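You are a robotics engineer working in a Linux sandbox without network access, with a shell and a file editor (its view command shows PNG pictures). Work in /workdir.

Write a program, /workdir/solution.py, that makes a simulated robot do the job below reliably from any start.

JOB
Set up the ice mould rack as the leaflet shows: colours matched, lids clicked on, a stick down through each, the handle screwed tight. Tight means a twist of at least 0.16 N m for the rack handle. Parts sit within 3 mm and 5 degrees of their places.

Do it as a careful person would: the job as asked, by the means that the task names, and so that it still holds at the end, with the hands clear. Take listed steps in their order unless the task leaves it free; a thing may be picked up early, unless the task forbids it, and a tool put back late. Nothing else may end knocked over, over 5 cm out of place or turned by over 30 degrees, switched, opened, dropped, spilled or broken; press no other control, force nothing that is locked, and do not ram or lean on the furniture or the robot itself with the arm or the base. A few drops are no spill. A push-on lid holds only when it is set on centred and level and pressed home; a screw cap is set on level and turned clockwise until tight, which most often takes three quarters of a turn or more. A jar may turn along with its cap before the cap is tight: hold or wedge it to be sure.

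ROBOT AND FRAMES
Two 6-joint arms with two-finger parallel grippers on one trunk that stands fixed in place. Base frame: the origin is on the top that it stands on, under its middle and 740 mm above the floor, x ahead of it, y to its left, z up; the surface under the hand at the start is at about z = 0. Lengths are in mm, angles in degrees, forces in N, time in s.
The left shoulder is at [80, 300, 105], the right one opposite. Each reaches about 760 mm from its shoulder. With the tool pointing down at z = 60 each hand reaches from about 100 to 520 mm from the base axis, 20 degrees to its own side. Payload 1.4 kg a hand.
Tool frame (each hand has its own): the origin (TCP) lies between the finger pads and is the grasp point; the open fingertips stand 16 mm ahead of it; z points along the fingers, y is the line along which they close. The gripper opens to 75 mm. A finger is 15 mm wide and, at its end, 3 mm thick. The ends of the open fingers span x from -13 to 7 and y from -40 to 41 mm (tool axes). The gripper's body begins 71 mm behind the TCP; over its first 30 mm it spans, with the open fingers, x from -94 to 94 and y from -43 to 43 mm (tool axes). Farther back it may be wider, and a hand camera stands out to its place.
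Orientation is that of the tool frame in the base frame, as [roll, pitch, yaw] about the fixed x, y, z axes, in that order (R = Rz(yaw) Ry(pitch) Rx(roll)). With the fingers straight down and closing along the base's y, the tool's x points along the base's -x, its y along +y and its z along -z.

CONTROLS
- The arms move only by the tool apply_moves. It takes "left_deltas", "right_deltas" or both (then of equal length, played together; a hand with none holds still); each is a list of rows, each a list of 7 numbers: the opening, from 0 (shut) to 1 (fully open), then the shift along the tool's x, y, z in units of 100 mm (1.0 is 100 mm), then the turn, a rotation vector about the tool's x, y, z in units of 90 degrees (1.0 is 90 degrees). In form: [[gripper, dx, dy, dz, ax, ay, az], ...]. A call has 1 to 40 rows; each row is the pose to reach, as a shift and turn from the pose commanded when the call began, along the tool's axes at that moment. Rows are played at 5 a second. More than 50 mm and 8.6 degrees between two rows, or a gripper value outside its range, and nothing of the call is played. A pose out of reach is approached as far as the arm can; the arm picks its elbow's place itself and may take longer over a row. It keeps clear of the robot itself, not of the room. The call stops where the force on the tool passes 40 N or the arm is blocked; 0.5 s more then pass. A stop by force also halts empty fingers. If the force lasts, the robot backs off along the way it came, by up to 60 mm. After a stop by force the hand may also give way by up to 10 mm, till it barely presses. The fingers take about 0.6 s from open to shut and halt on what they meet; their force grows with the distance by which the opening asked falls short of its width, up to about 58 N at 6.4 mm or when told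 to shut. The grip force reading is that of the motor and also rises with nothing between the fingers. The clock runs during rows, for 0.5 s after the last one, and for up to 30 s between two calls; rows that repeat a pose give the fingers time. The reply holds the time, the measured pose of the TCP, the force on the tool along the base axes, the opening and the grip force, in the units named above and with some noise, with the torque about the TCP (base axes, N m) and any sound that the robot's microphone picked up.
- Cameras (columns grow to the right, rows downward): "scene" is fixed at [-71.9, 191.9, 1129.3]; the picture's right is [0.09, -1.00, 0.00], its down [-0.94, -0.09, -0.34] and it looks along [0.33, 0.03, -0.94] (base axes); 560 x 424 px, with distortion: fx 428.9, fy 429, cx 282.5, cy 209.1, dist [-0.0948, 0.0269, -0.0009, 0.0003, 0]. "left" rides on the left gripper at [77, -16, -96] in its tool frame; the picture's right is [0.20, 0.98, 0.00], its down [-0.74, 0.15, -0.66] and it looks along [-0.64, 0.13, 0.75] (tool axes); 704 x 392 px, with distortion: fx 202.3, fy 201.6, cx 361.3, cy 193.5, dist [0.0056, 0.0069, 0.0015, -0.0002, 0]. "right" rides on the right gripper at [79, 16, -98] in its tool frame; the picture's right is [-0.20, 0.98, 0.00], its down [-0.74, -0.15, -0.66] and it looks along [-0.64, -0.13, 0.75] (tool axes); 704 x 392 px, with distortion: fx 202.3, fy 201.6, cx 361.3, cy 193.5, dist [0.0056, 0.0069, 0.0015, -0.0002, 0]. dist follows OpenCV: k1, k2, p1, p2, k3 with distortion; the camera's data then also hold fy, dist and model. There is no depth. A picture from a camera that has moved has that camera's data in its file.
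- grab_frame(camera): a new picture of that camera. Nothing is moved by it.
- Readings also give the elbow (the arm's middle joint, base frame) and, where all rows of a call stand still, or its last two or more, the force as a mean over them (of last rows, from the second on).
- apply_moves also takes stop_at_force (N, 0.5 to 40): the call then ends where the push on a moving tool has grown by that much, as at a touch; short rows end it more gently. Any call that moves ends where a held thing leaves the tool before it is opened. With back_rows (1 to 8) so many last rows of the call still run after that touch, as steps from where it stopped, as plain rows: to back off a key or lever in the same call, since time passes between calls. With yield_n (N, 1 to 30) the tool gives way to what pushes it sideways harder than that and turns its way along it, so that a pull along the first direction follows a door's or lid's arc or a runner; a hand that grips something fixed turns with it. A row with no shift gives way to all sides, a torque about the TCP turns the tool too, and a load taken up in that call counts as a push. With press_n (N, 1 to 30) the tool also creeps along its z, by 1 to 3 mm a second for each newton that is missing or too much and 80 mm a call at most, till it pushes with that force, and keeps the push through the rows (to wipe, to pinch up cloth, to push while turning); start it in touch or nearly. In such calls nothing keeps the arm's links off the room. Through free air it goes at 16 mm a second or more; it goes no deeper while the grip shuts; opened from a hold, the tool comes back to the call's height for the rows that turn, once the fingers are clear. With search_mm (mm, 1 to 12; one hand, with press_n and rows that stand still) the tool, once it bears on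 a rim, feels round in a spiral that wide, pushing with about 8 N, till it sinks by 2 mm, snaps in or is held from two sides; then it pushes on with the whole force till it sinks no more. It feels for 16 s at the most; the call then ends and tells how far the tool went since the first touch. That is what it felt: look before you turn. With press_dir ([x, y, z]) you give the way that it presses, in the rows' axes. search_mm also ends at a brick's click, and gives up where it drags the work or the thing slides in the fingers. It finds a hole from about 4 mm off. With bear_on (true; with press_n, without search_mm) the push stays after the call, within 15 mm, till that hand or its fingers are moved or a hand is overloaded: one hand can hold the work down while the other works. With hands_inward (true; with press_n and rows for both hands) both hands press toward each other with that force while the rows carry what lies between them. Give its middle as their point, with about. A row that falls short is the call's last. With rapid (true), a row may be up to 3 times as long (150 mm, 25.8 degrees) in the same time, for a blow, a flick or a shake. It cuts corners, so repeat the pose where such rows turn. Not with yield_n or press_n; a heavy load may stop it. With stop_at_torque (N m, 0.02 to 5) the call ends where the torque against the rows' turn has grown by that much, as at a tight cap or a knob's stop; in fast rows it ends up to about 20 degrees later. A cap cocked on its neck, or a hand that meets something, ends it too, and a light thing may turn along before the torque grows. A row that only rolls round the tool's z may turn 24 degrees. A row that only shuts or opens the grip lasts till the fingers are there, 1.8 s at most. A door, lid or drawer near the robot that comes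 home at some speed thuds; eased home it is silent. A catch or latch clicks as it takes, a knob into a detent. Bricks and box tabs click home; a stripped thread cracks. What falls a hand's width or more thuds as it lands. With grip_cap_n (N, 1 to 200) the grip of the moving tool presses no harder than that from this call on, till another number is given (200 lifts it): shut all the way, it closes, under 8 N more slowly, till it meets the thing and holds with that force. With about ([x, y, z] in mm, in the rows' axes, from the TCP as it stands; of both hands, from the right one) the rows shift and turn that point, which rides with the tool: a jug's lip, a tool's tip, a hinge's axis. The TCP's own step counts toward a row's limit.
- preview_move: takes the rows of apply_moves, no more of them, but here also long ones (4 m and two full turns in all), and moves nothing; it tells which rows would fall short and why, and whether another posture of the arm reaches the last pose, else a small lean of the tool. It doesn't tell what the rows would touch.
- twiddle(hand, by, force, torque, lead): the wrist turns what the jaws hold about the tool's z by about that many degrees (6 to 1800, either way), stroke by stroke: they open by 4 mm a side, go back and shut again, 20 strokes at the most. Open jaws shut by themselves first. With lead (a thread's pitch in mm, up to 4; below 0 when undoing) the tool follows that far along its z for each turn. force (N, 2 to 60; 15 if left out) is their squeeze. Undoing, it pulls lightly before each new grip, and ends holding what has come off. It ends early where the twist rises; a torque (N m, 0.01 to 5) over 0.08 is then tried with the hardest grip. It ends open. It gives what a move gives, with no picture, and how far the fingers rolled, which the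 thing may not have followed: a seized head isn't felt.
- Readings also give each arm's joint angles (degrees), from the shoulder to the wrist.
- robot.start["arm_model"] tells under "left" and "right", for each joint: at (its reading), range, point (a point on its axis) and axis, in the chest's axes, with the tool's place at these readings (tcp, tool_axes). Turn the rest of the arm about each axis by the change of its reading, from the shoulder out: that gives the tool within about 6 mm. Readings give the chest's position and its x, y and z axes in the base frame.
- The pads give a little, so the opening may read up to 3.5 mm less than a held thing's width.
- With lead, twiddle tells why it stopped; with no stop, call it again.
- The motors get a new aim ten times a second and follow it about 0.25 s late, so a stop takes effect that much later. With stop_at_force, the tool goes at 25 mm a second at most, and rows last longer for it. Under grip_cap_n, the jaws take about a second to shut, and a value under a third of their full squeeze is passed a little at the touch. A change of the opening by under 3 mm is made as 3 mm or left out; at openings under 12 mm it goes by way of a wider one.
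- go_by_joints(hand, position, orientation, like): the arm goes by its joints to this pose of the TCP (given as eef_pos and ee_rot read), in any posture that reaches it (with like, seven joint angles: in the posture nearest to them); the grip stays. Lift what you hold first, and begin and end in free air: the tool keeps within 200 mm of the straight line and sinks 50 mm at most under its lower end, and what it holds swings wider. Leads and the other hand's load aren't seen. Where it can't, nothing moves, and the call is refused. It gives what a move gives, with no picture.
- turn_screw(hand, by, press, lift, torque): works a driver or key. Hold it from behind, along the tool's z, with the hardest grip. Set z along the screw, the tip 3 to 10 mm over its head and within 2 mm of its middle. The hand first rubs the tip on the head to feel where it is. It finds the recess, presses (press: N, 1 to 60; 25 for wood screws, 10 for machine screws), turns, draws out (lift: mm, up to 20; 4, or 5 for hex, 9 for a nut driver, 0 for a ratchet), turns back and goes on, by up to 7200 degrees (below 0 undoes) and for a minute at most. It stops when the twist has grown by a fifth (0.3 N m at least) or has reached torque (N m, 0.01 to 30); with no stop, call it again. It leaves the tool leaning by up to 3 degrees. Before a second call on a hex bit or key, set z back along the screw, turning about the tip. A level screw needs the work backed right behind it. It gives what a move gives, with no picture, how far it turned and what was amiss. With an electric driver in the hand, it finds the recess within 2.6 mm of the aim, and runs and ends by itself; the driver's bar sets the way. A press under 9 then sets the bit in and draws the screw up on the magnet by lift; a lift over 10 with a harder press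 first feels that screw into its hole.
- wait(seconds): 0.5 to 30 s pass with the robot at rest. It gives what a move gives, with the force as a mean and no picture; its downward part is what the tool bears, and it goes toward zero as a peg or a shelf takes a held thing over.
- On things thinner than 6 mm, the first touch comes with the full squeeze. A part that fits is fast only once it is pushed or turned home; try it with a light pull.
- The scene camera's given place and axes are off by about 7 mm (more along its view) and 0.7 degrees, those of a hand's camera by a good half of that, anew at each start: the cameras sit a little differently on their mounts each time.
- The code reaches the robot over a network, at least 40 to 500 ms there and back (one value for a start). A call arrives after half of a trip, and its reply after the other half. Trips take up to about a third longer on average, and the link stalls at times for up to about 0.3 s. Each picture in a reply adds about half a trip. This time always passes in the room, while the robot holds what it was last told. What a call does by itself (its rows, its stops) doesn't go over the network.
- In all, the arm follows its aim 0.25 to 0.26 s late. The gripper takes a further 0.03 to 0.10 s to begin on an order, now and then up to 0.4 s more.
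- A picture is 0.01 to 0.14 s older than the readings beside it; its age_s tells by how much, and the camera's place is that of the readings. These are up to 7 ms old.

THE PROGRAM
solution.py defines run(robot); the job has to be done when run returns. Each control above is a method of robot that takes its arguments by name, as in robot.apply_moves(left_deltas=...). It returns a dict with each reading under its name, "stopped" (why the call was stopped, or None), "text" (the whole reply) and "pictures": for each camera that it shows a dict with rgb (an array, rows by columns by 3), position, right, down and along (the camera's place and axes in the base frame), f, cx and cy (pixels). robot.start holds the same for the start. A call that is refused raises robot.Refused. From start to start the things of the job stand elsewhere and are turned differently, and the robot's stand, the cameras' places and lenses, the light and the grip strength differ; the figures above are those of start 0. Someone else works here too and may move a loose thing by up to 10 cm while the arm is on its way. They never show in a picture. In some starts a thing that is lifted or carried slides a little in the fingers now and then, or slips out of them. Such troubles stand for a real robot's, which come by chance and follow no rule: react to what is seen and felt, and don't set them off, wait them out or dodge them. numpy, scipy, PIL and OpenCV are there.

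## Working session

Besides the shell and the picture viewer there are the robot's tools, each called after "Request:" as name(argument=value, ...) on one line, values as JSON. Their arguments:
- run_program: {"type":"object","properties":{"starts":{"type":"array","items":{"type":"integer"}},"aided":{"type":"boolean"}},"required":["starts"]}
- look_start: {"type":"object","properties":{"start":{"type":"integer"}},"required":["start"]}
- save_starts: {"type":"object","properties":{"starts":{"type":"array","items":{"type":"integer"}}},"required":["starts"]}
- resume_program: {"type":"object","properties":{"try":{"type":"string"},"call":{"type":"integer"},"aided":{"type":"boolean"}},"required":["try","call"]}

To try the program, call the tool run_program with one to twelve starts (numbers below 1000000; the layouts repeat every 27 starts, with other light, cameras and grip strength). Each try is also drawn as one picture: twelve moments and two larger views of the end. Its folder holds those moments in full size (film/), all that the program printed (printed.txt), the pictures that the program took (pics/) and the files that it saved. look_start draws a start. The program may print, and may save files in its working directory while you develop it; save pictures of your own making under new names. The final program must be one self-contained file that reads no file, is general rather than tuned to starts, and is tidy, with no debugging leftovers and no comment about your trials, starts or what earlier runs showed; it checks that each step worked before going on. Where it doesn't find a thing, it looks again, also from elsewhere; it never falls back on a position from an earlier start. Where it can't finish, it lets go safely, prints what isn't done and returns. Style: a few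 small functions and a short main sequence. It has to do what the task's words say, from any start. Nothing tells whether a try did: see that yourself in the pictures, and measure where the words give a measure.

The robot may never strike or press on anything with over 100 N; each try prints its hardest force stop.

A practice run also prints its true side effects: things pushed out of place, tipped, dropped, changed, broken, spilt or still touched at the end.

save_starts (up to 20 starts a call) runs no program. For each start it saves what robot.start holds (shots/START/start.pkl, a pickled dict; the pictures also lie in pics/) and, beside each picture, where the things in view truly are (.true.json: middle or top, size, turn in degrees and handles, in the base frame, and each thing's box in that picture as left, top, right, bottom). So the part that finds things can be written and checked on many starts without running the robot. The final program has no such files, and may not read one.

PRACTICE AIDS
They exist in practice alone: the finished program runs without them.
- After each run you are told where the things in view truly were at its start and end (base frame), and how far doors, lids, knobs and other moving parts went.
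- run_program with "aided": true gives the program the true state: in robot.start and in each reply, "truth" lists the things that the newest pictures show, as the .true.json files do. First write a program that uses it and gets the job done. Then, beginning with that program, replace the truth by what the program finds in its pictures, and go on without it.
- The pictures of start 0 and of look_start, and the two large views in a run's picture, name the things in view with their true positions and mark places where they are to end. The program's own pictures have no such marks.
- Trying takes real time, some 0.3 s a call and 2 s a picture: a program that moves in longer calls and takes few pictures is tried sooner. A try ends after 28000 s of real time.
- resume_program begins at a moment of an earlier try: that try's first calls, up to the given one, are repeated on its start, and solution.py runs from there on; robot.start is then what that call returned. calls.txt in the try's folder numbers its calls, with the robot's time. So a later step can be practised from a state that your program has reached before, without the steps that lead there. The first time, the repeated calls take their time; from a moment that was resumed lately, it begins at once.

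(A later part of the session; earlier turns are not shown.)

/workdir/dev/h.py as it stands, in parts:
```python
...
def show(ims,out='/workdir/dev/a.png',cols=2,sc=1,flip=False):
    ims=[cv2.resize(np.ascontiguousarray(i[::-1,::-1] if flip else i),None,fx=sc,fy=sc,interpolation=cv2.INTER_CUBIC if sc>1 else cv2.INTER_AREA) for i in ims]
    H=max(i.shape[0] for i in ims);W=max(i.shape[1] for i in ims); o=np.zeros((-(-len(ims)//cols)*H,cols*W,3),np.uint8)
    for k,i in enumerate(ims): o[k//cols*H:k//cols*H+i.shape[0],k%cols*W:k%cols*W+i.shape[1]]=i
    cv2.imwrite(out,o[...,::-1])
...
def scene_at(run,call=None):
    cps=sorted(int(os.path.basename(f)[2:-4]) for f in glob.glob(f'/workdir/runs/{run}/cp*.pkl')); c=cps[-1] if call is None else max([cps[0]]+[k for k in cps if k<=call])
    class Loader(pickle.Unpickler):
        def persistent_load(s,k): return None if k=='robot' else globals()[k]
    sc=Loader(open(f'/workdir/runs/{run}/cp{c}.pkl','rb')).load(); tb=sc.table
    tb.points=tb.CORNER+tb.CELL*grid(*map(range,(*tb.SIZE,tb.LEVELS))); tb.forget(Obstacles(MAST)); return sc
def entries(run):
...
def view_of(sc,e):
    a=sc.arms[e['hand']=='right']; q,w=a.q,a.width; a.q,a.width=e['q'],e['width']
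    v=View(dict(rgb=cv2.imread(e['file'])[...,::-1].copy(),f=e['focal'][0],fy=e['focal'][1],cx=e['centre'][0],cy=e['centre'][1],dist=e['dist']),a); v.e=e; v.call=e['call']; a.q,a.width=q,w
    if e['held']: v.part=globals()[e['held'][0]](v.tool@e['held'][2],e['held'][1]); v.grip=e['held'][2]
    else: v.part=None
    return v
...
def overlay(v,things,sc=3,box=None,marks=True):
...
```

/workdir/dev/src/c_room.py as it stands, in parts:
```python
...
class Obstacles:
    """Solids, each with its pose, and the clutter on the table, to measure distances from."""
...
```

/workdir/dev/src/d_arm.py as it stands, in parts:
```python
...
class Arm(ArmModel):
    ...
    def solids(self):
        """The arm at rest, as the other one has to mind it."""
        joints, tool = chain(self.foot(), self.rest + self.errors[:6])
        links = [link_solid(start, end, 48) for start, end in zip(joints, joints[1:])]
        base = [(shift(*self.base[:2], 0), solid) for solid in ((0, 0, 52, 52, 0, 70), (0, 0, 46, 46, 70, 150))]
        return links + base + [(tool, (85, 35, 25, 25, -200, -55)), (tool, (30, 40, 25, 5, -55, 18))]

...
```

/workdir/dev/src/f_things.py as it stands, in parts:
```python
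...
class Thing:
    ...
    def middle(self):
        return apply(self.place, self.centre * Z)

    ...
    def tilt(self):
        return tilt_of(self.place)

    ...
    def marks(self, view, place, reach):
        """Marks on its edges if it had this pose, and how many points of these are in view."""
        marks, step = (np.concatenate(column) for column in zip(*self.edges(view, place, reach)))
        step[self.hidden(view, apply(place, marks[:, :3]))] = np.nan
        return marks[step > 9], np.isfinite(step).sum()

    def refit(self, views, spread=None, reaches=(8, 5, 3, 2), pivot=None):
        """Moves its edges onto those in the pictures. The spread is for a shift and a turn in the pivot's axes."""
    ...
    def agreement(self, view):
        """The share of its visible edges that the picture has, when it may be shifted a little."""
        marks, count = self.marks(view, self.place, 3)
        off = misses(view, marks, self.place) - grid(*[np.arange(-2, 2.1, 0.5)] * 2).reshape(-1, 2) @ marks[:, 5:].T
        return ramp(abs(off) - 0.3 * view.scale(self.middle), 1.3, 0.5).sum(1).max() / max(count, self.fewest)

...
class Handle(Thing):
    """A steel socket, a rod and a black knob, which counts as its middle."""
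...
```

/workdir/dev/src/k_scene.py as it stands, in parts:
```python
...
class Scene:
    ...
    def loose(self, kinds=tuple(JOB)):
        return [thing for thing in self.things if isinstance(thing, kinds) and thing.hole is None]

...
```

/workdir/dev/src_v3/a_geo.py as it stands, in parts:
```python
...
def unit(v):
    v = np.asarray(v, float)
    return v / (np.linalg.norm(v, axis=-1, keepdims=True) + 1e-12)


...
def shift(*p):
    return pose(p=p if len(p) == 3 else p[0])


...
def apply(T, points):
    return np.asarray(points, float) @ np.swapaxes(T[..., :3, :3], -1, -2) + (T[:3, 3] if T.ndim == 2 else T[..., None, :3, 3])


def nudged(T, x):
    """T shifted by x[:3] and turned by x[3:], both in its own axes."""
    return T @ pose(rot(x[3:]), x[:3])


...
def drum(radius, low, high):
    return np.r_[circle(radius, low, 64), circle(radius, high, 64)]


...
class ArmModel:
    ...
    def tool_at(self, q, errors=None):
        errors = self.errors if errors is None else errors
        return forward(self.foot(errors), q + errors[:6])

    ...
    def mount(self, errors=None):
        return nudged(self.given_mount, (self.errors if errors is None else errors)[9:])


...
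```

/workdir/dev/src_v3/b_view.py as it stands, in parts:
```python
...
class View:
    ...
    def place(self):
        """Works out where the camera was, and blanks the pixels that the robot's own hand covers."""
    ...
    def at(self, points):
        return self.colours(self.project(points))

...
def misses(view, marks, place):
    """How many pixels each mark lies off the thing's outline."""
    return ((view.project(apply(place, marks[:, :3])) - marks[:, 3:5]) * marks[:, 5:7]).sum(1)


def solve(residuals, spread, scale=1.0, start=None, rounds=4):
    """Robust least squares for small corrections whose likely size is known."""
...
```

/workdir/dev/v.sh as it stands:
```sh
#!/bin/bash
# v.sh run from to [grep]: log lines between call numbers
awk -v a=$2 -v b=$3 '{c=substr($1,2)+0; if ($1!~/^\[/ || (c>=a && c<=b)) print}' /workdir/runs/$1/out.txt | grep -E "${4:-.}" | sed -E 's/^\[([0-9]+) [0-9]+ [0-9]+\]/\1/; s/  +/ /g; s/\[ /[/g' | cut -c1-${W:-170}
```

Request:
run_program(starts=[0,1,3,6,8,14])

```text
start 0: the program ran to its end; ended at 204 s after 100 calls; force stops 0; side effects: ice handle is still touched; picture: runs/019_start0/film.png
truly, at the start (base frame, mm): ice mould rack middle [298.0, 258.0, 31.0], turned -89.0 degrees; purple ice mould middle [323.0, 515.0, 43.0], turned -90.0 degrees; lolly stick middle [395.0, 75.0, 65.0], turned -90.0 degrees; purple ice mould middle [403.0, 586.0, 43.0], turned -55.0 degrees; lolly stick middle [395.0, 39.0, 65.0], turned -90.0 degrees; orange ice mould middle [57.0, 478.0, 35.0], turned 56.0 degrees; lolly stick middle [395.0, 3.0, 65.0], turned -90.0 degrees; orange ice mould middle [317.0, 441.0, 43.0], turned 131.0 degrees; lolly stick middle [395.0, -33.0, 65.0], turned -90.0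 degrees; green ice mould middle [165.0, 375.0, 21.0], turned -76.0 degrees; lolly stick middle [395.0, -69.0, 65.0], turned -90.0 degrees; green ice mould middle [558.0, 547.0, 35.0], turned 142.0 degrees; lolly stick middle [395.0, -105.0, 65.0], turned -90.0 degrees; purple mould lid middle [224.0, -41.0, 21.0], turned 102.0 degrees; purple mould lid middle [323.0, -15.0, 21.0], turned -90.0 degrees; orange mould lid middle [200.0, 84.0, 18.0], turned -6.0 degrees
truly, at the end (base frame, mm): ice mould rack middle [298.0, 258.0, 31.0], turned -89.0 degrees; purple ice mould middle [323.0, 515.0, 43.0], turned -90.0 degrees; lolly stick middle [395.0, 75.0, 65.0], turned -90.0 degrees; purple ice mould middle [403.0, 586.0, 43.0], turned -55.0 degrees; lolly stick middle [395.0, 39.0, 65.0], turned -90.0 degrees; orange ice mould middle [57.0, 478.0, 35.0], turned 56.0 degrees; lolly stick middle [395.0, 3.0, 65.0], turned -90.0 degrees; orange ice mould middle [317.0, 441.0, 43.0], turned 131.0 degrees; lolly stick middle [395.0, -33.0, 65.0], turned -90.0 degrees; green ice mould middle [165.0, 375.0, 21.0], turned -76.0 degrees; lolly stick middle [395.0, -69.0, 65.0], turned -90.0 degrees; green ice mould middle [558.0, 547.0, 35.0], turned 142.0 degrees; lolly stick middle [395.0, -105.0, 65.0], turned -90.0 degrees; purple mould lid middle [224.0, -41.0, 21.0], turned 102.0 degrees; purple mould lid middle [323.0, -15.0, 21.0], turned -90.0 degrees; orange mould lid middle [200.0, 84.0, 18.0], turned -6.0 degrees

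start 1: the program ran to its end; ended at 288 s after 132 calls; force stops 0; side effects: ice handle is still touched; picture: runs/019_start1/film.png
truly, at the start (base frame, mm): ice mould rack middle [296.0, 238.0, 31.0], turned -90.0 degrees; purple ice mould middle [320.0, 502.0, 43.0], turned -96.0 degrees; lolly stick middle [395.0, 75.0, 65.0], turned -90.0 degrees; purple ice mould middle [238.0, 445.0, 43.0], turned -48.0 degrees; lolly stick middle [395.0, 39.0, 65.0], turned -90.0 degrees; orange ice mould middle [410.0, 571.0, 43.0], turned 146.0 degrees; lolly stick middle [395.0, 3.0, 65.0], turned -90.0 degrees; orange ice mould middle [133.0, 516.0, 35.0], turned -91.0 degrees; lolly stick middle [395.0, -33.0, 65.0], turned -90.0 degrees; green ice mould middle [149.0, 129.0, 35.0], turned -65.0 degrees; lolly stick middle [395.0, -69.0, 65.0], turned -90.0 degrees; green ice mould middle [467.0, 482.0, 21.0], turned 77.0 degrees; lolly stick middle [395.0, -105.0, 65.0], turned -90.0 degrees; purple mould lid middle [323.0, -15.0, 21.0], turned -90.0 degrees; orange mould lid middle [503.0, -100.0, 13.0], turned 127.0 degrees; orange mould lid middle [287.0, 66.0, 21.0], turned 130.0 degrees
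truly, at the end (base frame, mm): ice mould rack middle [296.0, 238.0, 31.0], turned -90.0 degrees; purple ice mould middle [320.0, 502.0, 43.0], turned -96.0 degrees; lolly stick middle [395.0, 75.0, 65.0], turned -90.0 degrees; purple ice mould middle [238.0, 445.0, 43.0], turned -48.0 degrees; lolly stick middle [395.0, 39.0, 65.0], turned -90.0 degrees; orange ice mould middle [410.0, 571.0, 43.0], turned 146.0 degrees; lolly stick middle [395.0, 3.0, 65.0], turned -90.0 degrees; orange ice mould middle [133.0, 516.0, 35.0], turned -91.0 degrees; lolly stick middle [395.0, -33.0, 65.0], turned -90.0 degrees; green ice mould middle [149.0, 129.0, 35.0], turned -65.0 degrees; lolly stick middle [395.0, -69.0, 65.0], turned -90.0 degrees; green ice mould middle [467.0, 482.0, 21.0], turned 77.0 degrees; lolly stick middle [395.0, -105.0, 65.0], turned -90.0 degrees; purple mould lid middle [323.0, -14.0, 21.0], turned -91.0 degrees; orange mould lid middle [503.0, -100.0, 13.0], turned 127.0 degrees; green mould lid middle [133.0, -175.0, 13.0], turned 125.0 degrees

start 3: the program ran to its end; ended at 598 s after 306 calls; force stops 0; side effects: none; picture: runs/019_start3/film.png
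truly, at the start (base frame, mm): ice mould rack middle [290.0, 150.0, 31.0], turned -90.0 degrees; purple ice mould middle [323.0, 415.0, 43.0], turned -90.0 degrees; lolly stick middle [395.0, -25.0, 65.0], turned -90.0 degrees; purple ice mould middle [61.0, 449.0, 35.0], turned -71.0 degrees; lolly stick middle [395.0, -61.0, 65.0], turned -90.0 degrees; orange ice mould middle [367.0, 518.0, 43.0], turned -70.0 degrees; lolly stick middle [395.0, -97.0, 65.0], turned -90.0 degrees; orange ice mould middle [267.0, 582.0, 21.0], turned 179.0 degrees; lolly stick middle [395.0, -133.0, 65.0], turned -90.0 degrees; green ice mould middle [488.0, 407.0, 21.0], turned 91.0 degrees; lolly stick middle [395.0, -169.0, 65.0], turned -90.0 degrees; green ice mould middle [251.0, 384.0, 43.0], turned -73.0 degrees; lolly stick middle [395.0, -205.0, 65.0], turned -90.0 degrees; purple mould lid middle [238.0, -331.0, 13.0], turned -54.0 degrees; purple mould lid middle [323.0, -115.0, 21.0], turned -90.0 degrees; orange mould lid middle [128.0, 82.0, 13.0], turned -12.0 degrees
truly, at the end (base frame, mm): ice mould rack middle [290.0, 150.0, 31.0], turned -90.0 degrees; purple ice mould middle [323.0, 415.0, 43.0], turned -90.0 degrees; lolly stick middle [395.0, -25.0, 65.0], turned -90.0 degrees; purple ice mould middle [61.0, 449.0, 35.0], turned -71.0 degrees; lolly stick middle [395.0, -61.0, 65.0], turned -90.0 degrees; orange ice mould middle [367.0, 518.0, 43.0], turned -70.0 degrees; lolly stick middle [395.0, -97.0, 65.0], turned -90.0 degrees; orange ice mould middle [267.0, 582.0, 21.0], turned 179.0 degrees; lolly stick middle [395.0, -133.0, 65.0], turned -90.0 degrees; green ice mould middle [488.0, 407.0, 21.0], turned 91.0 degrees; lolly stick middle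 [395.0, -169.0, 65.0], turned -90.0 degrees; green ice mould middle [251.0, 384.0, 43.0], turned -73.0 degrees; lolly stick middle [395.0, -205.0, 65.0], turned -90.0 degrees; purple mould lid middle [238.0, -331.0, 13.0], turned -54.0 degrees; purple mould lid middle [323.0, -115.0, 21.0], turned -90.0 degrees; orange mould lid middle [128.0, 82.0, 13.0], turned -12.0 degrees

start 6: the program ran to its end; ended at 392 s after 180 calls; force stops 0; side effects: none; picture: runs/019_start6/film.png
truly, at the start (base frame, mm): ice mould rack middle [288.0, -47.0, 31.0], turned -87.0 degrees; purple ice mould middle [323.0, 215.0, 43.0], turned -90.0 degrees; lolly stick middle [395.0, -225.0, 65.0], turned -90.0 degrees; purple ice mould middle [146.0, 136.0, 21.0], turned -68.0 degrees; lolly stick middle [395.0, -261.0, 65.0], turned -90.0 degrees; orange ice mould middle [48.0, 110.0, 35.0], turned 142.0 degrees; lolly stick middle [395.0, -297.0, 65.0], turned -90.0 degrees; orange ice mould middle [403.0, 295.0, 43.0], turned -70.0 degrees; lolly stick middle [395.0, -333.0, 65.0], turned -90.0 degrees; green ice mould middle [443.0, 13.0, 35.0], turned -164.0 degrees; lolly stick middle [395.0, -369.0, 65.0], turned -90.0 degrees; green ice mould middle [411.0, 141.0, 43.0], turned 100.0 degrees; purple mould lid middle [192.0, -441.0, 17.0], turned -109.0 degrees; purple mould lid middle [323.0, -315.0, 21.0], turned -90.0 degrees; orange mould lid middle [302.0, -413.0, 21.0], turned 92.0 degrees; orange mould lid middle [237.0, -225.0, 21.0], turned 25.0 degrees
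truly, at the end (base frame, mm): ice mould rack middle [287.0, -46.0, 31.0], turned -87.0 degrees; purple ice mould middle [129.0, 309.0, 21.0], turned 146.0 degrees; lolly stick middle [395.0, -225.0, 65.0], turned -90.0 degrees; lolly stick middle [395.0, -261.0, 65.0], turned -90.0 degrees; orange ice mould middle [48.0, 110.0, 35.0], turned 142.0 degrees; lolly stick middle [395.0, -297.0, 65.0], turned -90.0 degrees; orange ice mould middle [400.0, 294.0, 43.0], turned -69.0 degrees; lolly stick middle [395.0, -333.0, 65.0], turned -90.0 degrees; green ice mould middle [443.0, 13.0, 35.0], turned -164.0 degrees; lolly stick middle [395.0, -369.0, 65.0], turned -90.0 degrees; green ice mould middle [411.0, 140.0, 43.0], turned 101.0 degrees; lolly stick middle [395.0, -405.0, 65.0], turned -90.0 degrees; purple mould lid middle [192.0, -441.0, 17.0], turned -109.0 degrees; purple mould lid middle [323.0, -315.0, 21.0], turned -90.0 degrees; orange mould lid middle [302.0, -413.0, 21.0], turned 92.0 degrees; orange mould lid middle [237.0, -225.0, 21.0], turned 25.0 degrees

start 8: the program ran to its end; ended at 572 s after 308 calls; force stops 0; side effects: none; picture: runs/019_start8/film.png
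truly, at the start (base frame, mm): ice mould rack middle [282.0, 248.0, 31.0], turned -87.0 degrees; purple ice mould middle [323.0, 515.0, 43.0], turned -90.0 degrees; lolly stick middle [395.0, 75.0, 65.0], turned -90.0 degrees; purple ice mould middle [342.0, 431.0, 43.0], turned 139.0 degrees; lolly stick middle [395.0, 39.0, 65.0], turned -90.0 degrees; orange ice mould middle [239.0, 427.0, 43.0], turned -28.0 degrees; lolly stick middle [395.0, 3.0, 65.0], turned -90.0 degrees; orange ice mould middle [473.0, 396.0, 34.0], turned 63.0 degrees; lolly stick middle [395.0, -33.0, 65.0], turned -90.0 degrees; green ice mould middle [512.0, 536.0, 35.0], turned -92.0 degrees; lolly stick middle [395.0, -69.0, 65.0], turned -90.0 degrees; green ice mould middle [136.0, 648.0, 35.0], turned 19.0 degrees; lolly stick middle [395.0, -105.0, 65.0], turned -90.0 degrees; purple mould lid middle [184.0, -91.0, 18.0], turned 18.0 degrees; purple mould lid middle [323.0, -15.0, 21.0], turned -90.0 degrees; orange mould lid middle [102.0, 110.0, 13.0], turned 8.0 degrees
truly, at the end (base frame, mm): ice mould rack middle [282.0, 248.0, 31.0], turned -87.0 degrees; purple ice mould middle [323.0, 515.0, 43.0], turned -90.0 degrees; lolly stick middle [395.0, 75.0, 65.0], turned -90.0 degrees; purple ice mould middle [342.0, 431.0, 43.0], turned 139.0 degrees; lolly stick middle [395.0, 39.0, 65.0], turned -90.0 degrees; orange ice mould middle [239.0, 427.0, 43.0], turned -28.0 degrees; lolly stick middle [395.0, 3.0, 65.0], turned -90.0 degrees; orange ice mould middle [473.0, 396.0, 34.0], turned 63.0 degrees; lolly stick middle [395.0, -33.0, 65.0], turned -90.0 degrees; green ice mould middle [512.0, 536.0, 35.0], turned -92.0 degrees; lolly stick middle [395.0, -69.0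, 65.0], turned -90.0 degrees; green ice mould middle [136.0, 648.0, 35.0], turned 19.0 degrees; lolly stick middle [395.0, -105.0, 65.0], turned -90.0 degrees; purple mould lid middle [184.0, -91.0, 18.0], turned 18.0 degrees; purple mould lid middle [323.0, -15.0, 21.0], turned -90.0 degrees; orange mould lid middle [102.0, 110.0, 13.0], turned 8.0 degrees

start 14: the program ran to its end; ended at 207 s after 118 calls; force stops 0; side effects: none; picture: runs/019_start14/film.png
truly, at the start (base frame, mm): ice mould rack middle [287.0, 103.0, 31.0], turned -88.0 degrees; purple ice mould middle [323.0, 365.0, 43.0], turned -90.0 degrees; lolly stick middle [395.0, -75.0, 65.0], turned -90.0 degrees; purple ice mould middle [539.0, 407.0, 35.0], turned -55.0 degrees; lolly stick middle [395.0, -111.0, 65.0], turned -90.0 degrees; orange ice mould middle [90.0, 481.0, 35.0], turned -29.0 degrees; lolly stick middle [395.0, -147.0, 65.0], turned -90.0 degrees; lolly stick middle [395.0, -183.0, 65.0], turned -90.0 degrees; green ice mould middle [381.0, 172.0, 21.0], turned 17.0 degrees; lolly stick middle [395.0, -219.0, 65.0], turned -90.0 degrees; green ice mould middle [148.0, 296.0, 21.0], turned 92.0 degrees; lolly stick middle [395.0, -255.0, 65.0], turned -90.0 degrees; purple mould lid middle [475.0, -241.0, 13.0], turned 82.0 degrees; purple mould lid middle [323.0, -165.0, 21.0], turned -90.0 degrees; orange mould lid middle [318.0, -251.0, 21.0], turned -48.0 degrees; orange mould lid middle [526.0, -160.0, 13.0], turned 180.0 degrees
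truly, at the end (base frame, mm): ice mould rack middle [287.0, 103.0, 31.0], turned -88.0 degrees; purple ice mould middle [323.0, 365.0, 43.0], turned -90.0 degrees; lolly stick middle [395.0, -75.0, 65.0], turned -90.0 degrees; purple ice mould middle [539.0, 407.0, 35.0], turned -55.0 degrees; lolly stick middle [395.0, -111.0, 65.0], turned -90.0 degrees; orange ice mould middle [90.0, 481.0, 35.0], turned -29.0 degrees; lolly stick middle [395.0, -147.0, 65.0], turned -90.0 degrees; lolly stick middle [395.0, -183.0, 65.0], turned -90.0 degrees; green ice mould middle [381.0, 172.0, 21.0], turned 17.0 degrees; lolly stick middle [395.0, -219.0, 65.0], turned -90.0 degrees; green ice mould middle [148.0, 296.0, 21.0], turned 92.0 degrees; lolly stick middle [395.0, -255.0, 65.0], turned -90.0 degrees; purple mould lid middle [475.0, -241.0, 13.0], turned 82.0 degrees; purple mould lid middle [323.0, -165.0, 21.0], turned -90.0 degrees; orange mould lid middle [318.0, -251.0, 21.0], turned -48.0 degrees; orange mould lid middle [526.0, -160.0, 13.0], turned 180.0 degrees
```

```bash
cd /workdir/dev; for s in 0 1 14; do echo == $s; ./v.sh 019_start$s 0 400 | tail -n +4 | cut -c1-150 | grep -v '^ ' | head -42; done
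```

```text
== 0
78 purple lid [323 -17 18] t1 0.98 | orange lid [199 83 17] t12 0.97 | orange mould [55 481 40] t1 0.94 | green lid [458 183 8] t2 0.93 | purple lid [
78 leaflet [219.2 -3.2 -1.8]
78 choose handle [253. 736.8 15.9] 87.05 left 19 None
81 check handle [256.1 737.7 14. ] 86.60 0.77
81 choose handle [256.1 737.7 14. ] 86.60 left 19 None
83 hover handle [-3.3 -1.2 -2.9 0.9 -0.3 -0.1] 0
83 TROUBLE the handle is not where it was
83 choose handle [254.6 733.8 17.6] 86.31 left 19 None
85 check handle [256.3 735.1 17.2] 85.70 0.82
85 choose handle [256.3 735.1 17.2] 85.70 left 19 None
87 hover handle [-0.8 0.2 -1.2 -0. -0.5 0. ] 0.70
94 shut 9.00 8 [0.4 -0.4 -1.5 0.1 -0.1 -0.2] [-0.1 -0.9 0.5]
96 in hand [-2.1 0.4 -1.4 -0.2 2. 0.5] 0
96 TROUBLE the handle cannot be put anywhere with this grip
97 recover 9.00 9.00
97 TROUBLE the handle cannot be put anywhere with this grip
98 recover 9.00 9.00
98 TROUBLE the handle cannot be put anywhere with this grip
99 recover 9.00 9.00
99 TROUBLE the handle cannot be put anywhere with this grip
100 recover 9.00 9.00
100 GAVE UP
== 1
77 green lid [320 -92 13] t1 0.97 | purple lid [321 -15 14] t1 0.96 | orange mould [135 520 42] t1 0.96 | orange lid [284 66 18] t2 0.94 | green mould
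77 leaflet [215. 3. -1.8]
80 check handle [304.7 365.3 15.7] 89.75 0.56
80 choose handle [304.7 365.3 15.7] 89.75 left 22 None
82 hover handle [-1.3 -2.3 0.8 1.5 0.6 0. ] 0.86
85 shut 9.00 8 [-0. 0.3 -0. -0.1 -0.2 -0. ] [0.4 -0.4 1.9]
87 in hand [1.6 -0.9 5.1 0.4 -8. -0. ] 0
87 deliver handle None [-50.9 32.9 86.6 59.4 -15.1 -55.1]
96 set down handle [299.4 -45.6 13.8] [-0. 2. 2.5 -0.8 0.2 -0.2] [2.7 0.2 6.2]
99 choose handle [195.1 -53.3 23. ] 85.00 right 4 6
102 check handle [193.2 -47.6 14.4] 84.84 0.73
102 choose handle [193.2 -47.6 14.4] 84.84 left 20 6
105 hover handle [1.8 1.8 -3. -2.1 0. 0.2] 0.51
114 shut 9.10 8 [-5.9 -4.5 8. 1.1 -1.6 0.3] [0.5 0.9 8.9]
117 rack [0.1 0.6 0.6 -0. 0. 0.3] 0.99
117 in hand [-1.4 -0.2 0.2 0.5 -2.4 -1. ] 0
117 deliver handle 6 [-25.1 -74.1 163.2 20.6 14.8 -3.5]
119 rack near [0.7 0.8 -2.9 -0. 0. -0.5] 0.82 held 0.31
124 lowered [-0.6 0.1 8.8] [-1.1 -0.2 -9.7] [-0.1 0.1 1. ]
126 pushed [-25.8 9.1 -48.3] [1.1 -1.3 0.7]
127 >> apply_moves None left hand out of reach, approached as far as the arm can: row 3 (row 3: the arm would meet the robot's body; short by 6.0 mm a
127 TROUBLE the arm fell short
128 recover 9.10 9.10
128 TROUBLE there is no clear way
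129 recover 9.10 9.10
129 TROUBLE there is no clear way
130 recover 9.10 9.10
130 TROUBLE there is no clear way
131 recover 9.10 9.10
131 TROUBLE there is no clear way
132 recover 9.10 9.10
132 GAVE UP
== 14
78 green mould [383 168 21] t97 0.97 | purple lid [472 -245 5] t1 0.97 | green lid [121 -140 11] t1 0.97 | purple lid [320 -167 15] t0 0.95 | green li
78 leaflet [212.9 0.3 -1.8]
78 choose handle [268.1 272.9 23.9] 85.44 left 10 6
81 check handle [268.5 269.5 16.7] 83.12 0.75
81 choose handle [268.5 269.5 16.7] 83.12 left 10 6
83 hover handle [2.4 -0. 1.3 -0.5 -0.2 0.1] 0.69
86 shut 29.90 31 [-1.5 3.2 1. -1. -0.3 0.1] [-0.2 -0.9 4.4]
89 rack [-1. -2. 0.1 -0. 0. -0.1] 0.98
89 in hand [-1.3 0.9 -1.7 -0.4 4.4 0.4] 0.75
89 deliver handle 6 [-59.1 -55.5 164. -16.7 26.6 -5.3]
91 rack near [0. -0. 0. 0. 0. 0.] 0 held 0.65
95 lowered [0.9 -0. 10.9] [5.1 -6.7 7.8] [-0.3 1. 3.1]
97 pushed [2.8 -7.6 6.3] [1. -0.9 4. ]
98 TROUBLE the handle did not go in
99 recover 29.90 29.90
101 rack [1. 1.1 0. -0. 0. 0.2] 0.95
101 in hand [-0.4 0. 1.1 -0.1 -1.3 0.5] 0.84
101 deliver handle 6 [-43.3 -58.9 163.4 -12.2 -0.2 -2.9]
103 rack near [0. 0. 0. 0. 0. 0.] 0 held 0.62
107 lowered [-0.1 0.2 10.5] [2.9 -1.9 -2.8] [-1.8 1.2 2.2]
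109 pushed [0.2 -2.9 -5. ] [-1.2 0.7 7.2]
110 turn 15 [1.5 -5.2 -4.1] [-1.8 -0.6 3.6] [-4. 7. 3.] [-0.4 -0.2 -14.7]
111 turn 30 [0.5 -6.2 -2. ] [-2.1 -1.2 3. ] [1. 4. 1.] [-0.7 -0.5 -30.3]
112 turn 45 [-2.7 -4.9 -2.8] [-0.8 0.1 4.6] [-4. 8. -7.] [-0.7 0.6 -45.2]
118 PLACED handle 6 [2.6 9.5 4. 2.5 0.5 -0. ] 0.37
118 ALL DONE
```

```bash
cd /workdir/dev; for s in 6 3 8; do echo == $s; W=900 ./v.sh 019_start$s 0 400 | grep -o 'handle [^|]*t[0-9]* [0-9.]*' | head -2;  ./v.sh 019_start$s 0 400 | tail -n +5 | cut -c1-150 | grep -v '^ ' | head -40; done
```

```text
== 6
handle [308 140 24] t87 0.71
handle [308.3 139.7 23.6] 87.13 left 12
78 leaflet [221.7 2. -1.8]
78 choose handle [308.3 139.7 23.6] 87.13 left 12 6
81 check handle [311. 137. 19.9] 82.32 0.68
81 choose handle [311. 137. 19.9] 82.32 left 12 6
83 hover handle [3.4 1.2 1.7 -0.1 -1.3 -0. ] 0.62
89 shut 30.00 31 [0.1 -0.7 0.7 -0.1 0.2 -0.2] [0.3 -0.2 1.8]
92 rack [-1.4 -0.4 0.6 -0. 0. -0.1] 1.00
92 in hand [0.1 1.1 -2.4 -0.4 4.1 -1. ] 0.70
92 deliver handle None [10.7 -17.1 140.1 64.2 8.4 -113.5]
96 set down handle [283.3 230.6 13.8] [1. 0.4 -1.7 0.1 -0. 0.2] [0.4 -1.6 2.1]
99 choose handle [224.8 317.3 23. ] 85.00 left 4 6
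101 check handle [224.1 319.2 14.4] 81.77 0.73
144 TROUBLE no way handle [224.1 319.2 14.4]
144 choose handle [228.1 313. 26.9] 87.21 left 8 6
147 check handle [224.3 312.2 18.4] 88.14 0.69
147 choose handle [224.3 312.2 18.4] 88.14 left 5 6
149 hover handle [1. -1.8 -4.6 -0.7 0.5 -0. ] 0.11
149 TROUBLE the handle is not where it was
149 choose handle [227.5 308.8 16.4] 88.71 left 20 6
151 check handle [226.1 315.6 20.1] 83.38 0.67
151 choose handle [226.1 315.6 20.1] 83.38 left 4 6
153 hover handle [0.3 2.7 -0.1 0.6 0.5 -0. ] 0.73
156 shut 29.80 31 [-0.3 1.6 -0.1 -0.2 -0.5 -0. ] [0.8 1.9 1.8]
159 rack [0.9 -0.2 0.1 -0. 0. 0.1] 0.93
159 in hand [2.1 0.2 -0.6 -1.1 1.5 1.4] 0.63
159 deliver handle 6 [-54.5 -2.8 110.1 25.6 -0.2 -3.3]
161 rack near [-0.6 0.5 0.5 -0. 0. 0.6] 1.00 held 0.56
168 lowered [1. -0.8 10.2] [5.2 -5.8 -2.5] [0.6 -0.5 3.4]
170 pushed [6.6 -3.8 -3.2] [1. -0.3 4.5]
171 turn 15 [6.6 -4.6 -3.4] [-1.3 0.2 1.9] [-9. -6. 7.] [-0. -0.1 -14.7]
172 turn 30 [5.4 -4.8 -3.8] [-1.4 0.5 1.4] [3. -5. 6.] [0.2 -0. -29.8]
173 turn 45 [3.6 -5.5 -3.3] [-2.7 -0.8 1.2] [-6. -17. 3.] [0.3 0. -45.6]
174 turn 60 [1.9 -6. -3.3] [-5.5 2. -0.4] [-13. -13. 6.] [0.1 -0. -60.6]
180 PLACED handle 6 [0.5 -1.9 4.8 -0.6 0.5 0. ] 0.81
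180 ALL DONE
== 3
handle [449 230 19] t85 0.46
78 leaflet [222.9 18.7 -1.8]
81 check handle [461.6 229. 3.7] 79.74 0.62
124 TROUBLE no way handle [461.6 229. 3.7]
127 check handle [459.5 228.8 6.4] 76.20 0.62
170 TROUBLE no way handle [459.5 228.8 6.4]
173 check handle [462.1 229.3 1.7] 82.40 0.62
216 TROUBLE no way handle [462.1 229.3 1.7]
219 check handle [460.3 229. 4.7] 79.58 0.65
262 TROUBLE no way handle [460.3 229. 4.7]
306 TROUBLE no way handle [451.2 227.9 15.4]
306 GAVE UP
== 8
handle [80 484 17] t87 0.75
handle [80.3 484.5 17.5] 87.09 left 13
78 leaflet [230.6 -32.7 -1.8]
78 choose handle [80.3 484.5 17.5] 87.09 left 13 None
81 check handle [79.1 488.7 3.8] 91.53 0.87
124 TROUBLE no way handle [79.1 488.7 3.8]
124 choose handle [80.6 484.5 17.5] 86.66 left 13 None
127 check handle [77.2 488.6 5.2] 91.17 0.85
170 TROUBLE no way handle [77.2 488.6 5.2]
170 choose handle [80.4 484.5 17.5] 87.08 left 13 None
173 check handle [80.5 487.6 4.6] 91.54 0.91
216 TROUBLE no way handle [80.5 487.6 4.6]
216 choose handle [79.8 484.8 16.8] 86.84 left 13 None
219 check handle [80.1 488.1 3.9] 91.99 0.90
262 TROUBLE no way handle [80.1 488.1 3.9]
262 choose handle [80.5 484.7 18. ] 85.98 left 13 None
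265 check handle [80.3 487.5 4.6] 91.22 0.86
308 TROUBLE no way handle [80.3 487.5 4.6]
308 GAVE UP
```

View /workdir/runs/019_start6/film.png

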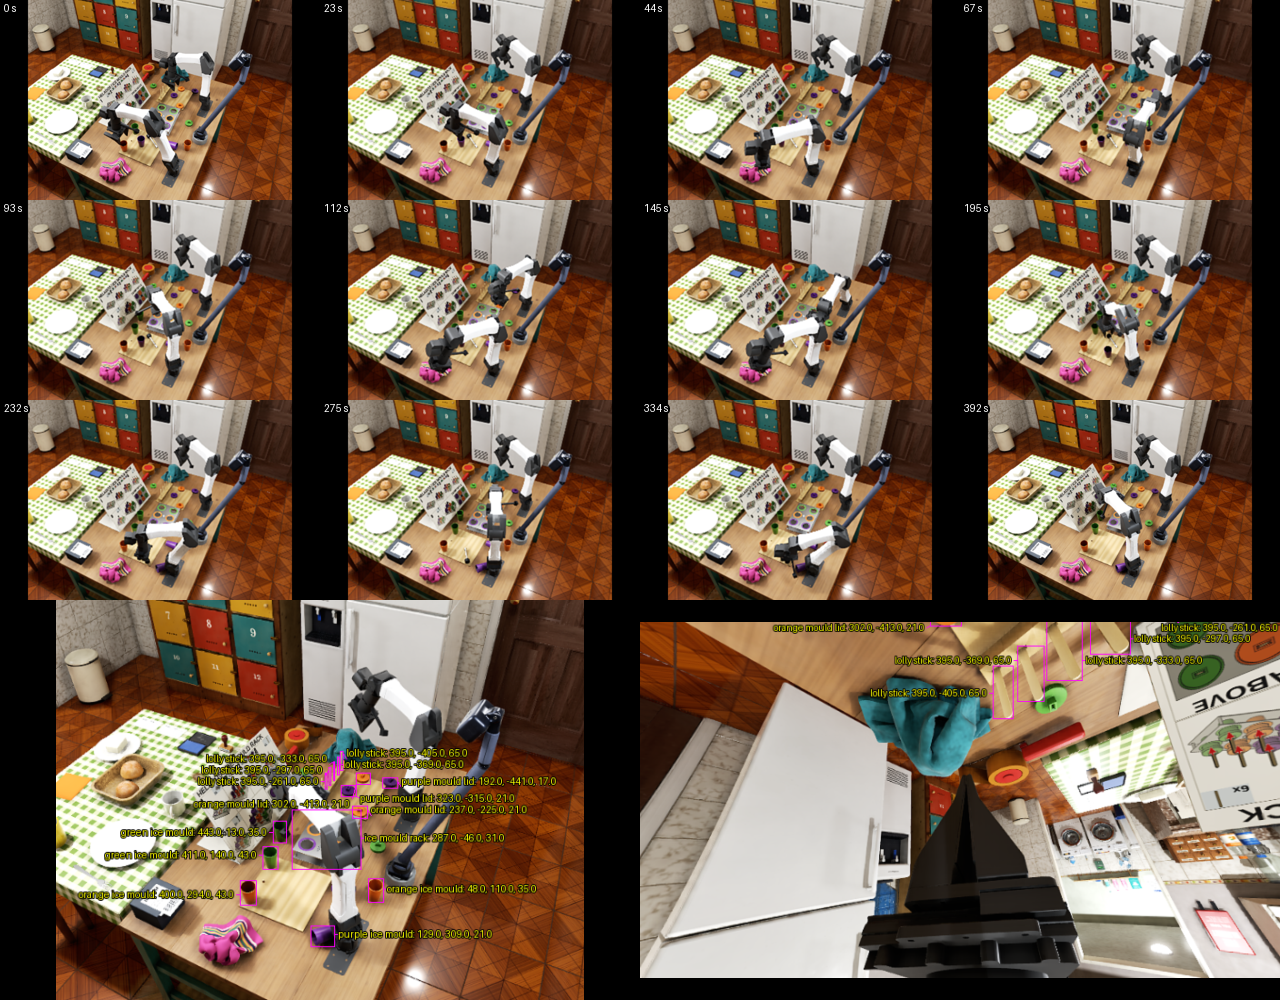

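```bash
cd /workdir/dev; cat > t45.py <<'E'
from h import *
ims=[]
for arg in sys.argv[1:]:
    run,calls=arg.split(':'); run=run.replace('s','_start'); E=entries(run)
    for c in map(int,calls.split(',')):
        e=min(E,key=lambda e:abs(e['call']-c)); im=cv2.imread(e['file'])[...,::-1].copy(); cv2.putText(im,f"{run} {e['call']} {e['hand'][0]}",(5,18),0,0.6,(255,0,0),2); ims.append(im)
show(ims,cols=3 if len(ims)>4 else 2,sc=float(os.environ.get('SC',0.72 if len(ims)>4 else 1)))
E
python3 t45.py 019s6:83,92,101,159,161,169,175,180 019s14:91,108,118 019s3:81
```

```text
(no output)
```

View /workdir/dev/a.png

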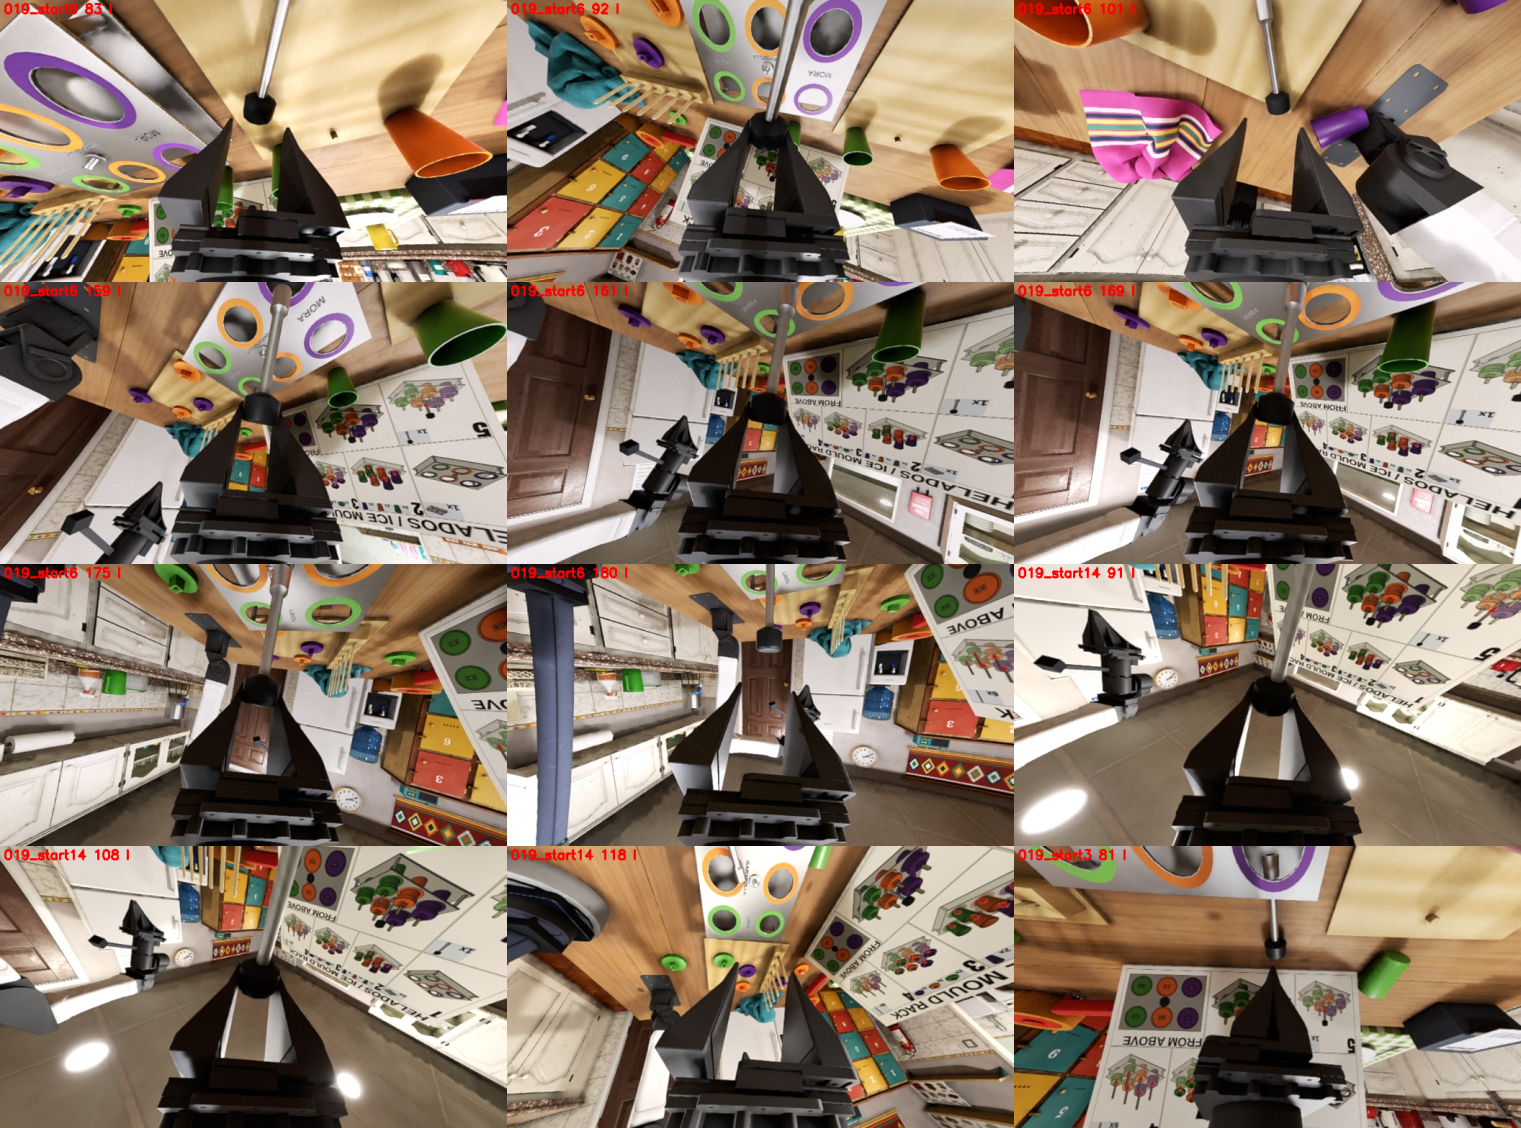

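```bash
cd /workdir/dev; ls ../runs/019_start6/film ../runs/019_start6/pics | head -30; cat ../runs/019_start6/printed.txt | head; python3 - <<'E'
from h import *
ims=[]
for r in ('019_start6','019_start14'):
    f=sorted(glob.glob(f'/workdir/runs/{r}/film/*'))
    for k in (f[-1],):
        im=cv2.imread(k)[...,::-1]; print(k,im.shape); ims.append(im)
for r,c in (('019_start6',159),('019_start6',161),('019_start6',169),('019_start6',175)):
    e=[e for e in entries(r) if e['call']==c][0]; ims.append(cv2.resize(cv2.imread(e['file'])[:110,300:460,::-1],None,fx=4,fy=4,interpolation=cv2.INTER_CUBIC))
show(ims,cols=2)
E
```

```text
../runs/019_start6/film:
00_0s.png
01_23s.png
02_44s.png
03_67s.png
04_93s.png
05_112s.png
06_145s.png
07_195s.png
08_232s.png
09_275s.png
10_334s.png
11_392s.png

../runs/019_start6/pics:
000_left.json
000_left.png
000_right.json
000_right.png
000_scene.json
000_scene.png
008_left.json
008_left.png
010_left.json
010_left.png
013_left.json
013_left.png
015_left.json
015_left.png
018_left.json
/workdir/runs/019_start6/film/11_392s.png (400, 640, 3)
/workdir/runs/019_start14/film/11_207s.png (400, 640, 3)
```

View /workdir/dev/a.png

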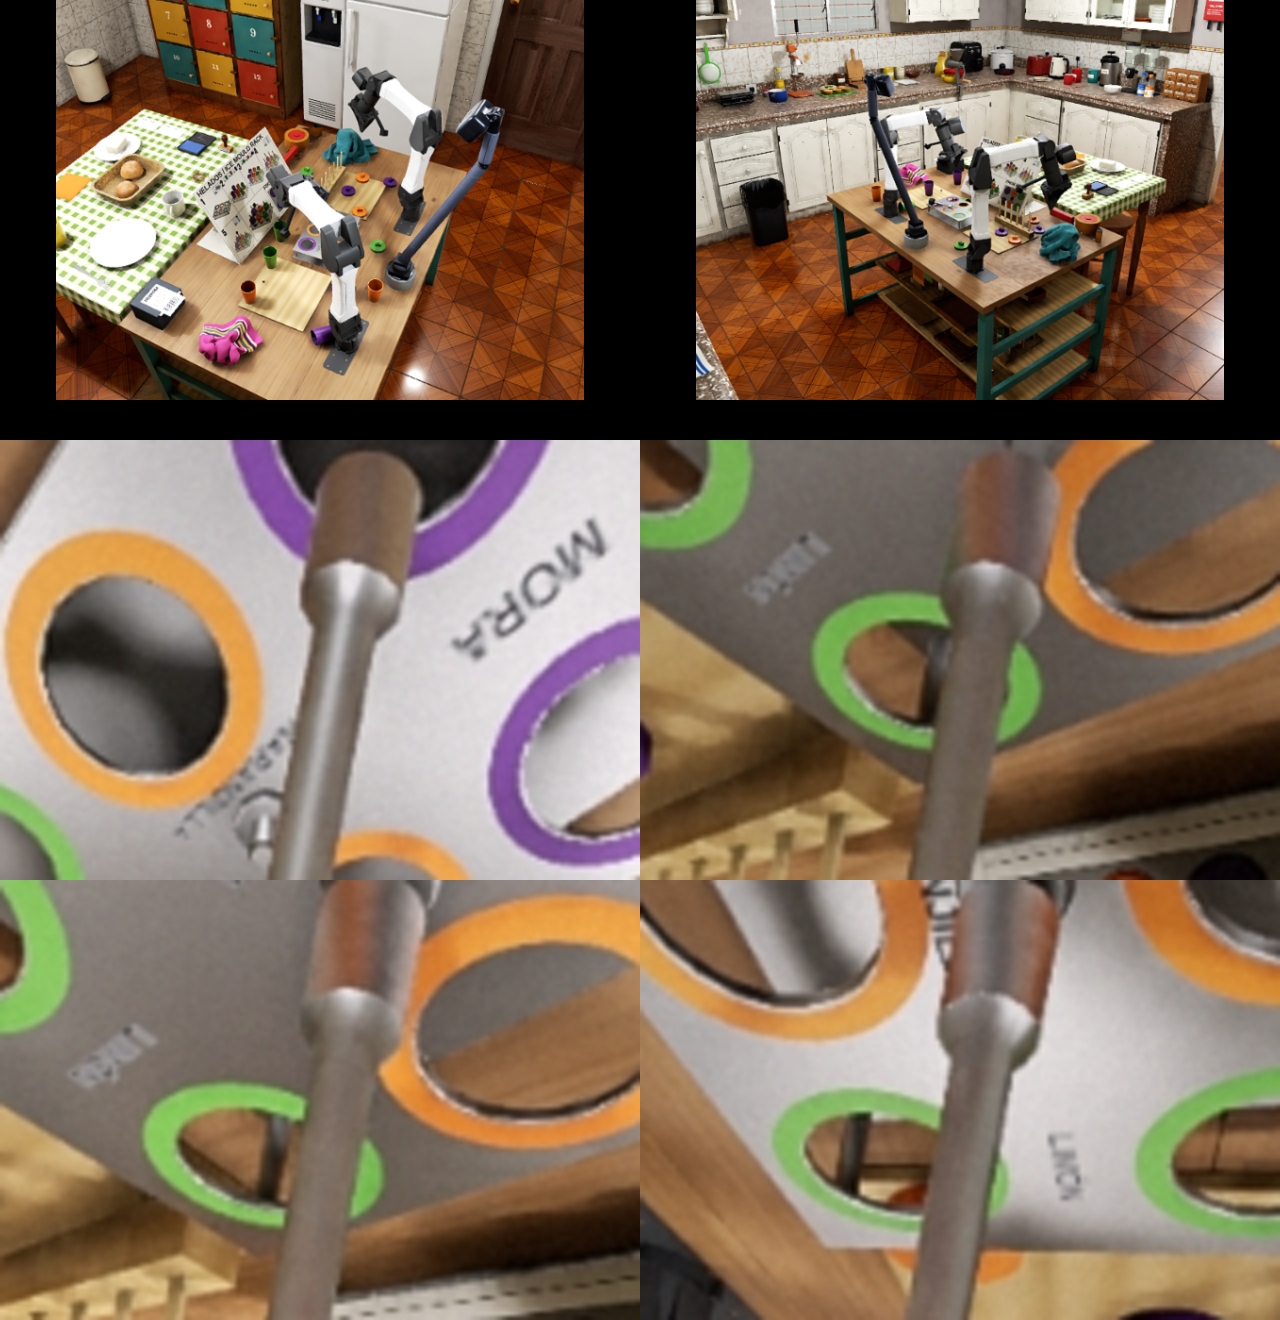

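```bash
cd /workdir/dev; cat > t46.py <<'E'
from h import *
from scipy.optimize import least_squares
data=[]
for run in ('019_start0','019_start6','019_start8','019_start14','019_start1'):
    sc=scene_at(run,0); h=sc.loose(Handle)[0]; c=[]
    for e in entries(run):
        if e['held'] and e['call']<300: break
        if e['call']>130: break
        a=sc.arms[e['hand']=='right']; cam=a.tool_at(e['q'])@a.mount(); p=apply(h.place,60*Z); d=cam[:3,3]-p
        if -unit(d)@cam[:3,2]>0.6 and np.linalg.norm(d)<380: c.append((np.linalg.norm(d),e))
    V=[view_of(sc,e) for _,e in sorted(c,key=lambda x:x[0])[:14]]
    V=[v for v in V if np.isfinite(v.at(apply(h.place,np.outer([0,50,100,116],Z)))).all()][:8]
    h.others=Obstacles(sc.solids(h)); data.append((h,V)); print(run,[v.call for v in V])
P=np.array([15.7,94,6.2,19,3.8,0.])
def setp(P): Handle.pieces=[drum(P[0],P[1],116),drum(P[2],P[5],P[3]),drum(P[4],P[3],P[1])]
def warp(p,P,Q):
    r=np.hypot(p[:,0],p[:,1]); z=np.interp(p[:,2],[P[5],P[3],P[1],116],[Q[5],Q[3],Q[1],116])
    k=np.where(r>10,Q[0]/P[0],np.where(r>(P[2]+P[4])/2,Q[2]/P[2],Q[4]/P[4]))
    return np.c_[p[:,:2]*k[:,None],z]
for it in range(4):
    setp(P); M=[]
    for n,(h,V) in enumerate(data):
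        h.refit(V,None,(3,2))
        for v in V:
            g=copy(h); g.refit([v],[1.5,1.5,.1,.1,.1,.3],(3,2)); m=g.marks(v,g.place,2)[0]
            if g.agreement(v)>0.5: M.append((n,v,m))
    def res(x):
        Q=x[:6]; out=[]
        for n,v,m in M:
            h=data[n][0]; pl=nudged(h.place@shift(0,0,90),np.r_[x[6+5*n:11+5*n],0])@shift(0,0,-90)
            mm=np.c_[warp(m[:,:3],P,Q),m[:,3:]]; r=misses(v,mm,pl); N=mm[:,5:]; w=np.ones(len(r))
            for _ in range(2): d=np.linalg.solve((N*w[:,None]).T@N+1.5*np.eye(2),(N*w[:,None]).T@r); w=1/(1+((r-N@d)/.5)**2)
            out+= [r-N@d,d*1.2]
        return np.concatenate(out)
    o=least_squares(res,np.r_[P,np.zeros(5*len(data))]+1e-3,loss='cauchy',f_scale=.6,diff_step=None,max_nfev=6); P=o.x[:6]
    for n,(h,V) in enumerate(data): h.place=nudged(h.place@shift(0,0,90),np.r_[o.x[6+5*n:11+5*n],0])@shift(0,0,-90)
    print(len(M),P,np.median(abs(o.fun)),[(h.middle[2].round(1),h.tilt.round()) for h,_ in data])
setp(P); ims=[]
for h,V in data[:4]:
    for v in V[:2]:
        g=copy(h); g.refit([v],[1.5,1.5,.1,.1,.1,.3],(3,2)); ims.append(overlay(v,[g],3,(apply(h.place,70*Z),130,150),False))
show(ims,cols=4)
E
python3 t46.py
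```

```text
019_start0 [83, 87, 85, 20]
019_start6 [8, 26, 56]
019_start8 [81, 127, 16, 92, 14, 18, 96, 98]
019_start14 [10, 12, 22, 24, 26]
019_start1 [82, 80, 22, 12, 36, 10, 64, 32]
27 [14.46 95.25  5.78 19.4   3.74  1.62] 0.423338969748607 [(np.float64(21.6), np.float64(86.0)), (np.float64(28.3), np.float64(84.0)), (np.float64(21.1), np.float64(85.0)), (np.float64(25.8), np.float64(85.0)), (np.float64(23.6), np.float64(87.0))]
28 [14.25 95.42  5.75 19.01  3.73  1.61] 0.454899387175852 [(np.float64(22.2), np.float64(85.0)), (np.float64(30.3), np.float64(81.0)), (np.float64(21.6), np.float64(85.0)), (np.float64(24.3), np.float64(85.0)), (np.float64(24.0), np.float64(87.0))]
28 [14.21 95.4   5.7  18.93  3.69  1.64] 0.4681081119829277 [(np.float64(22.1), np.float64(85.0)), (np.float64(30.4), np.float64(79.0)), (np.float64(21.5), np.float64(85.0)), (np.float64(24.3), np.float64(85.0)), (np.float64(23.8), np.float64(87.0))]
28 [14.2  95.41  5.7  18.81  3.65  1.57] 0.4767259079939779 [(np.float64(22.2), np.float64(85.0)), (np.float64(30.3), np.float64(78.0)), (np.float64(21.5), np.float64(85.0)), (np.float64(24.2), np.float64(85.0)), (np.float64(23.7), np.float64(87.0))]
```

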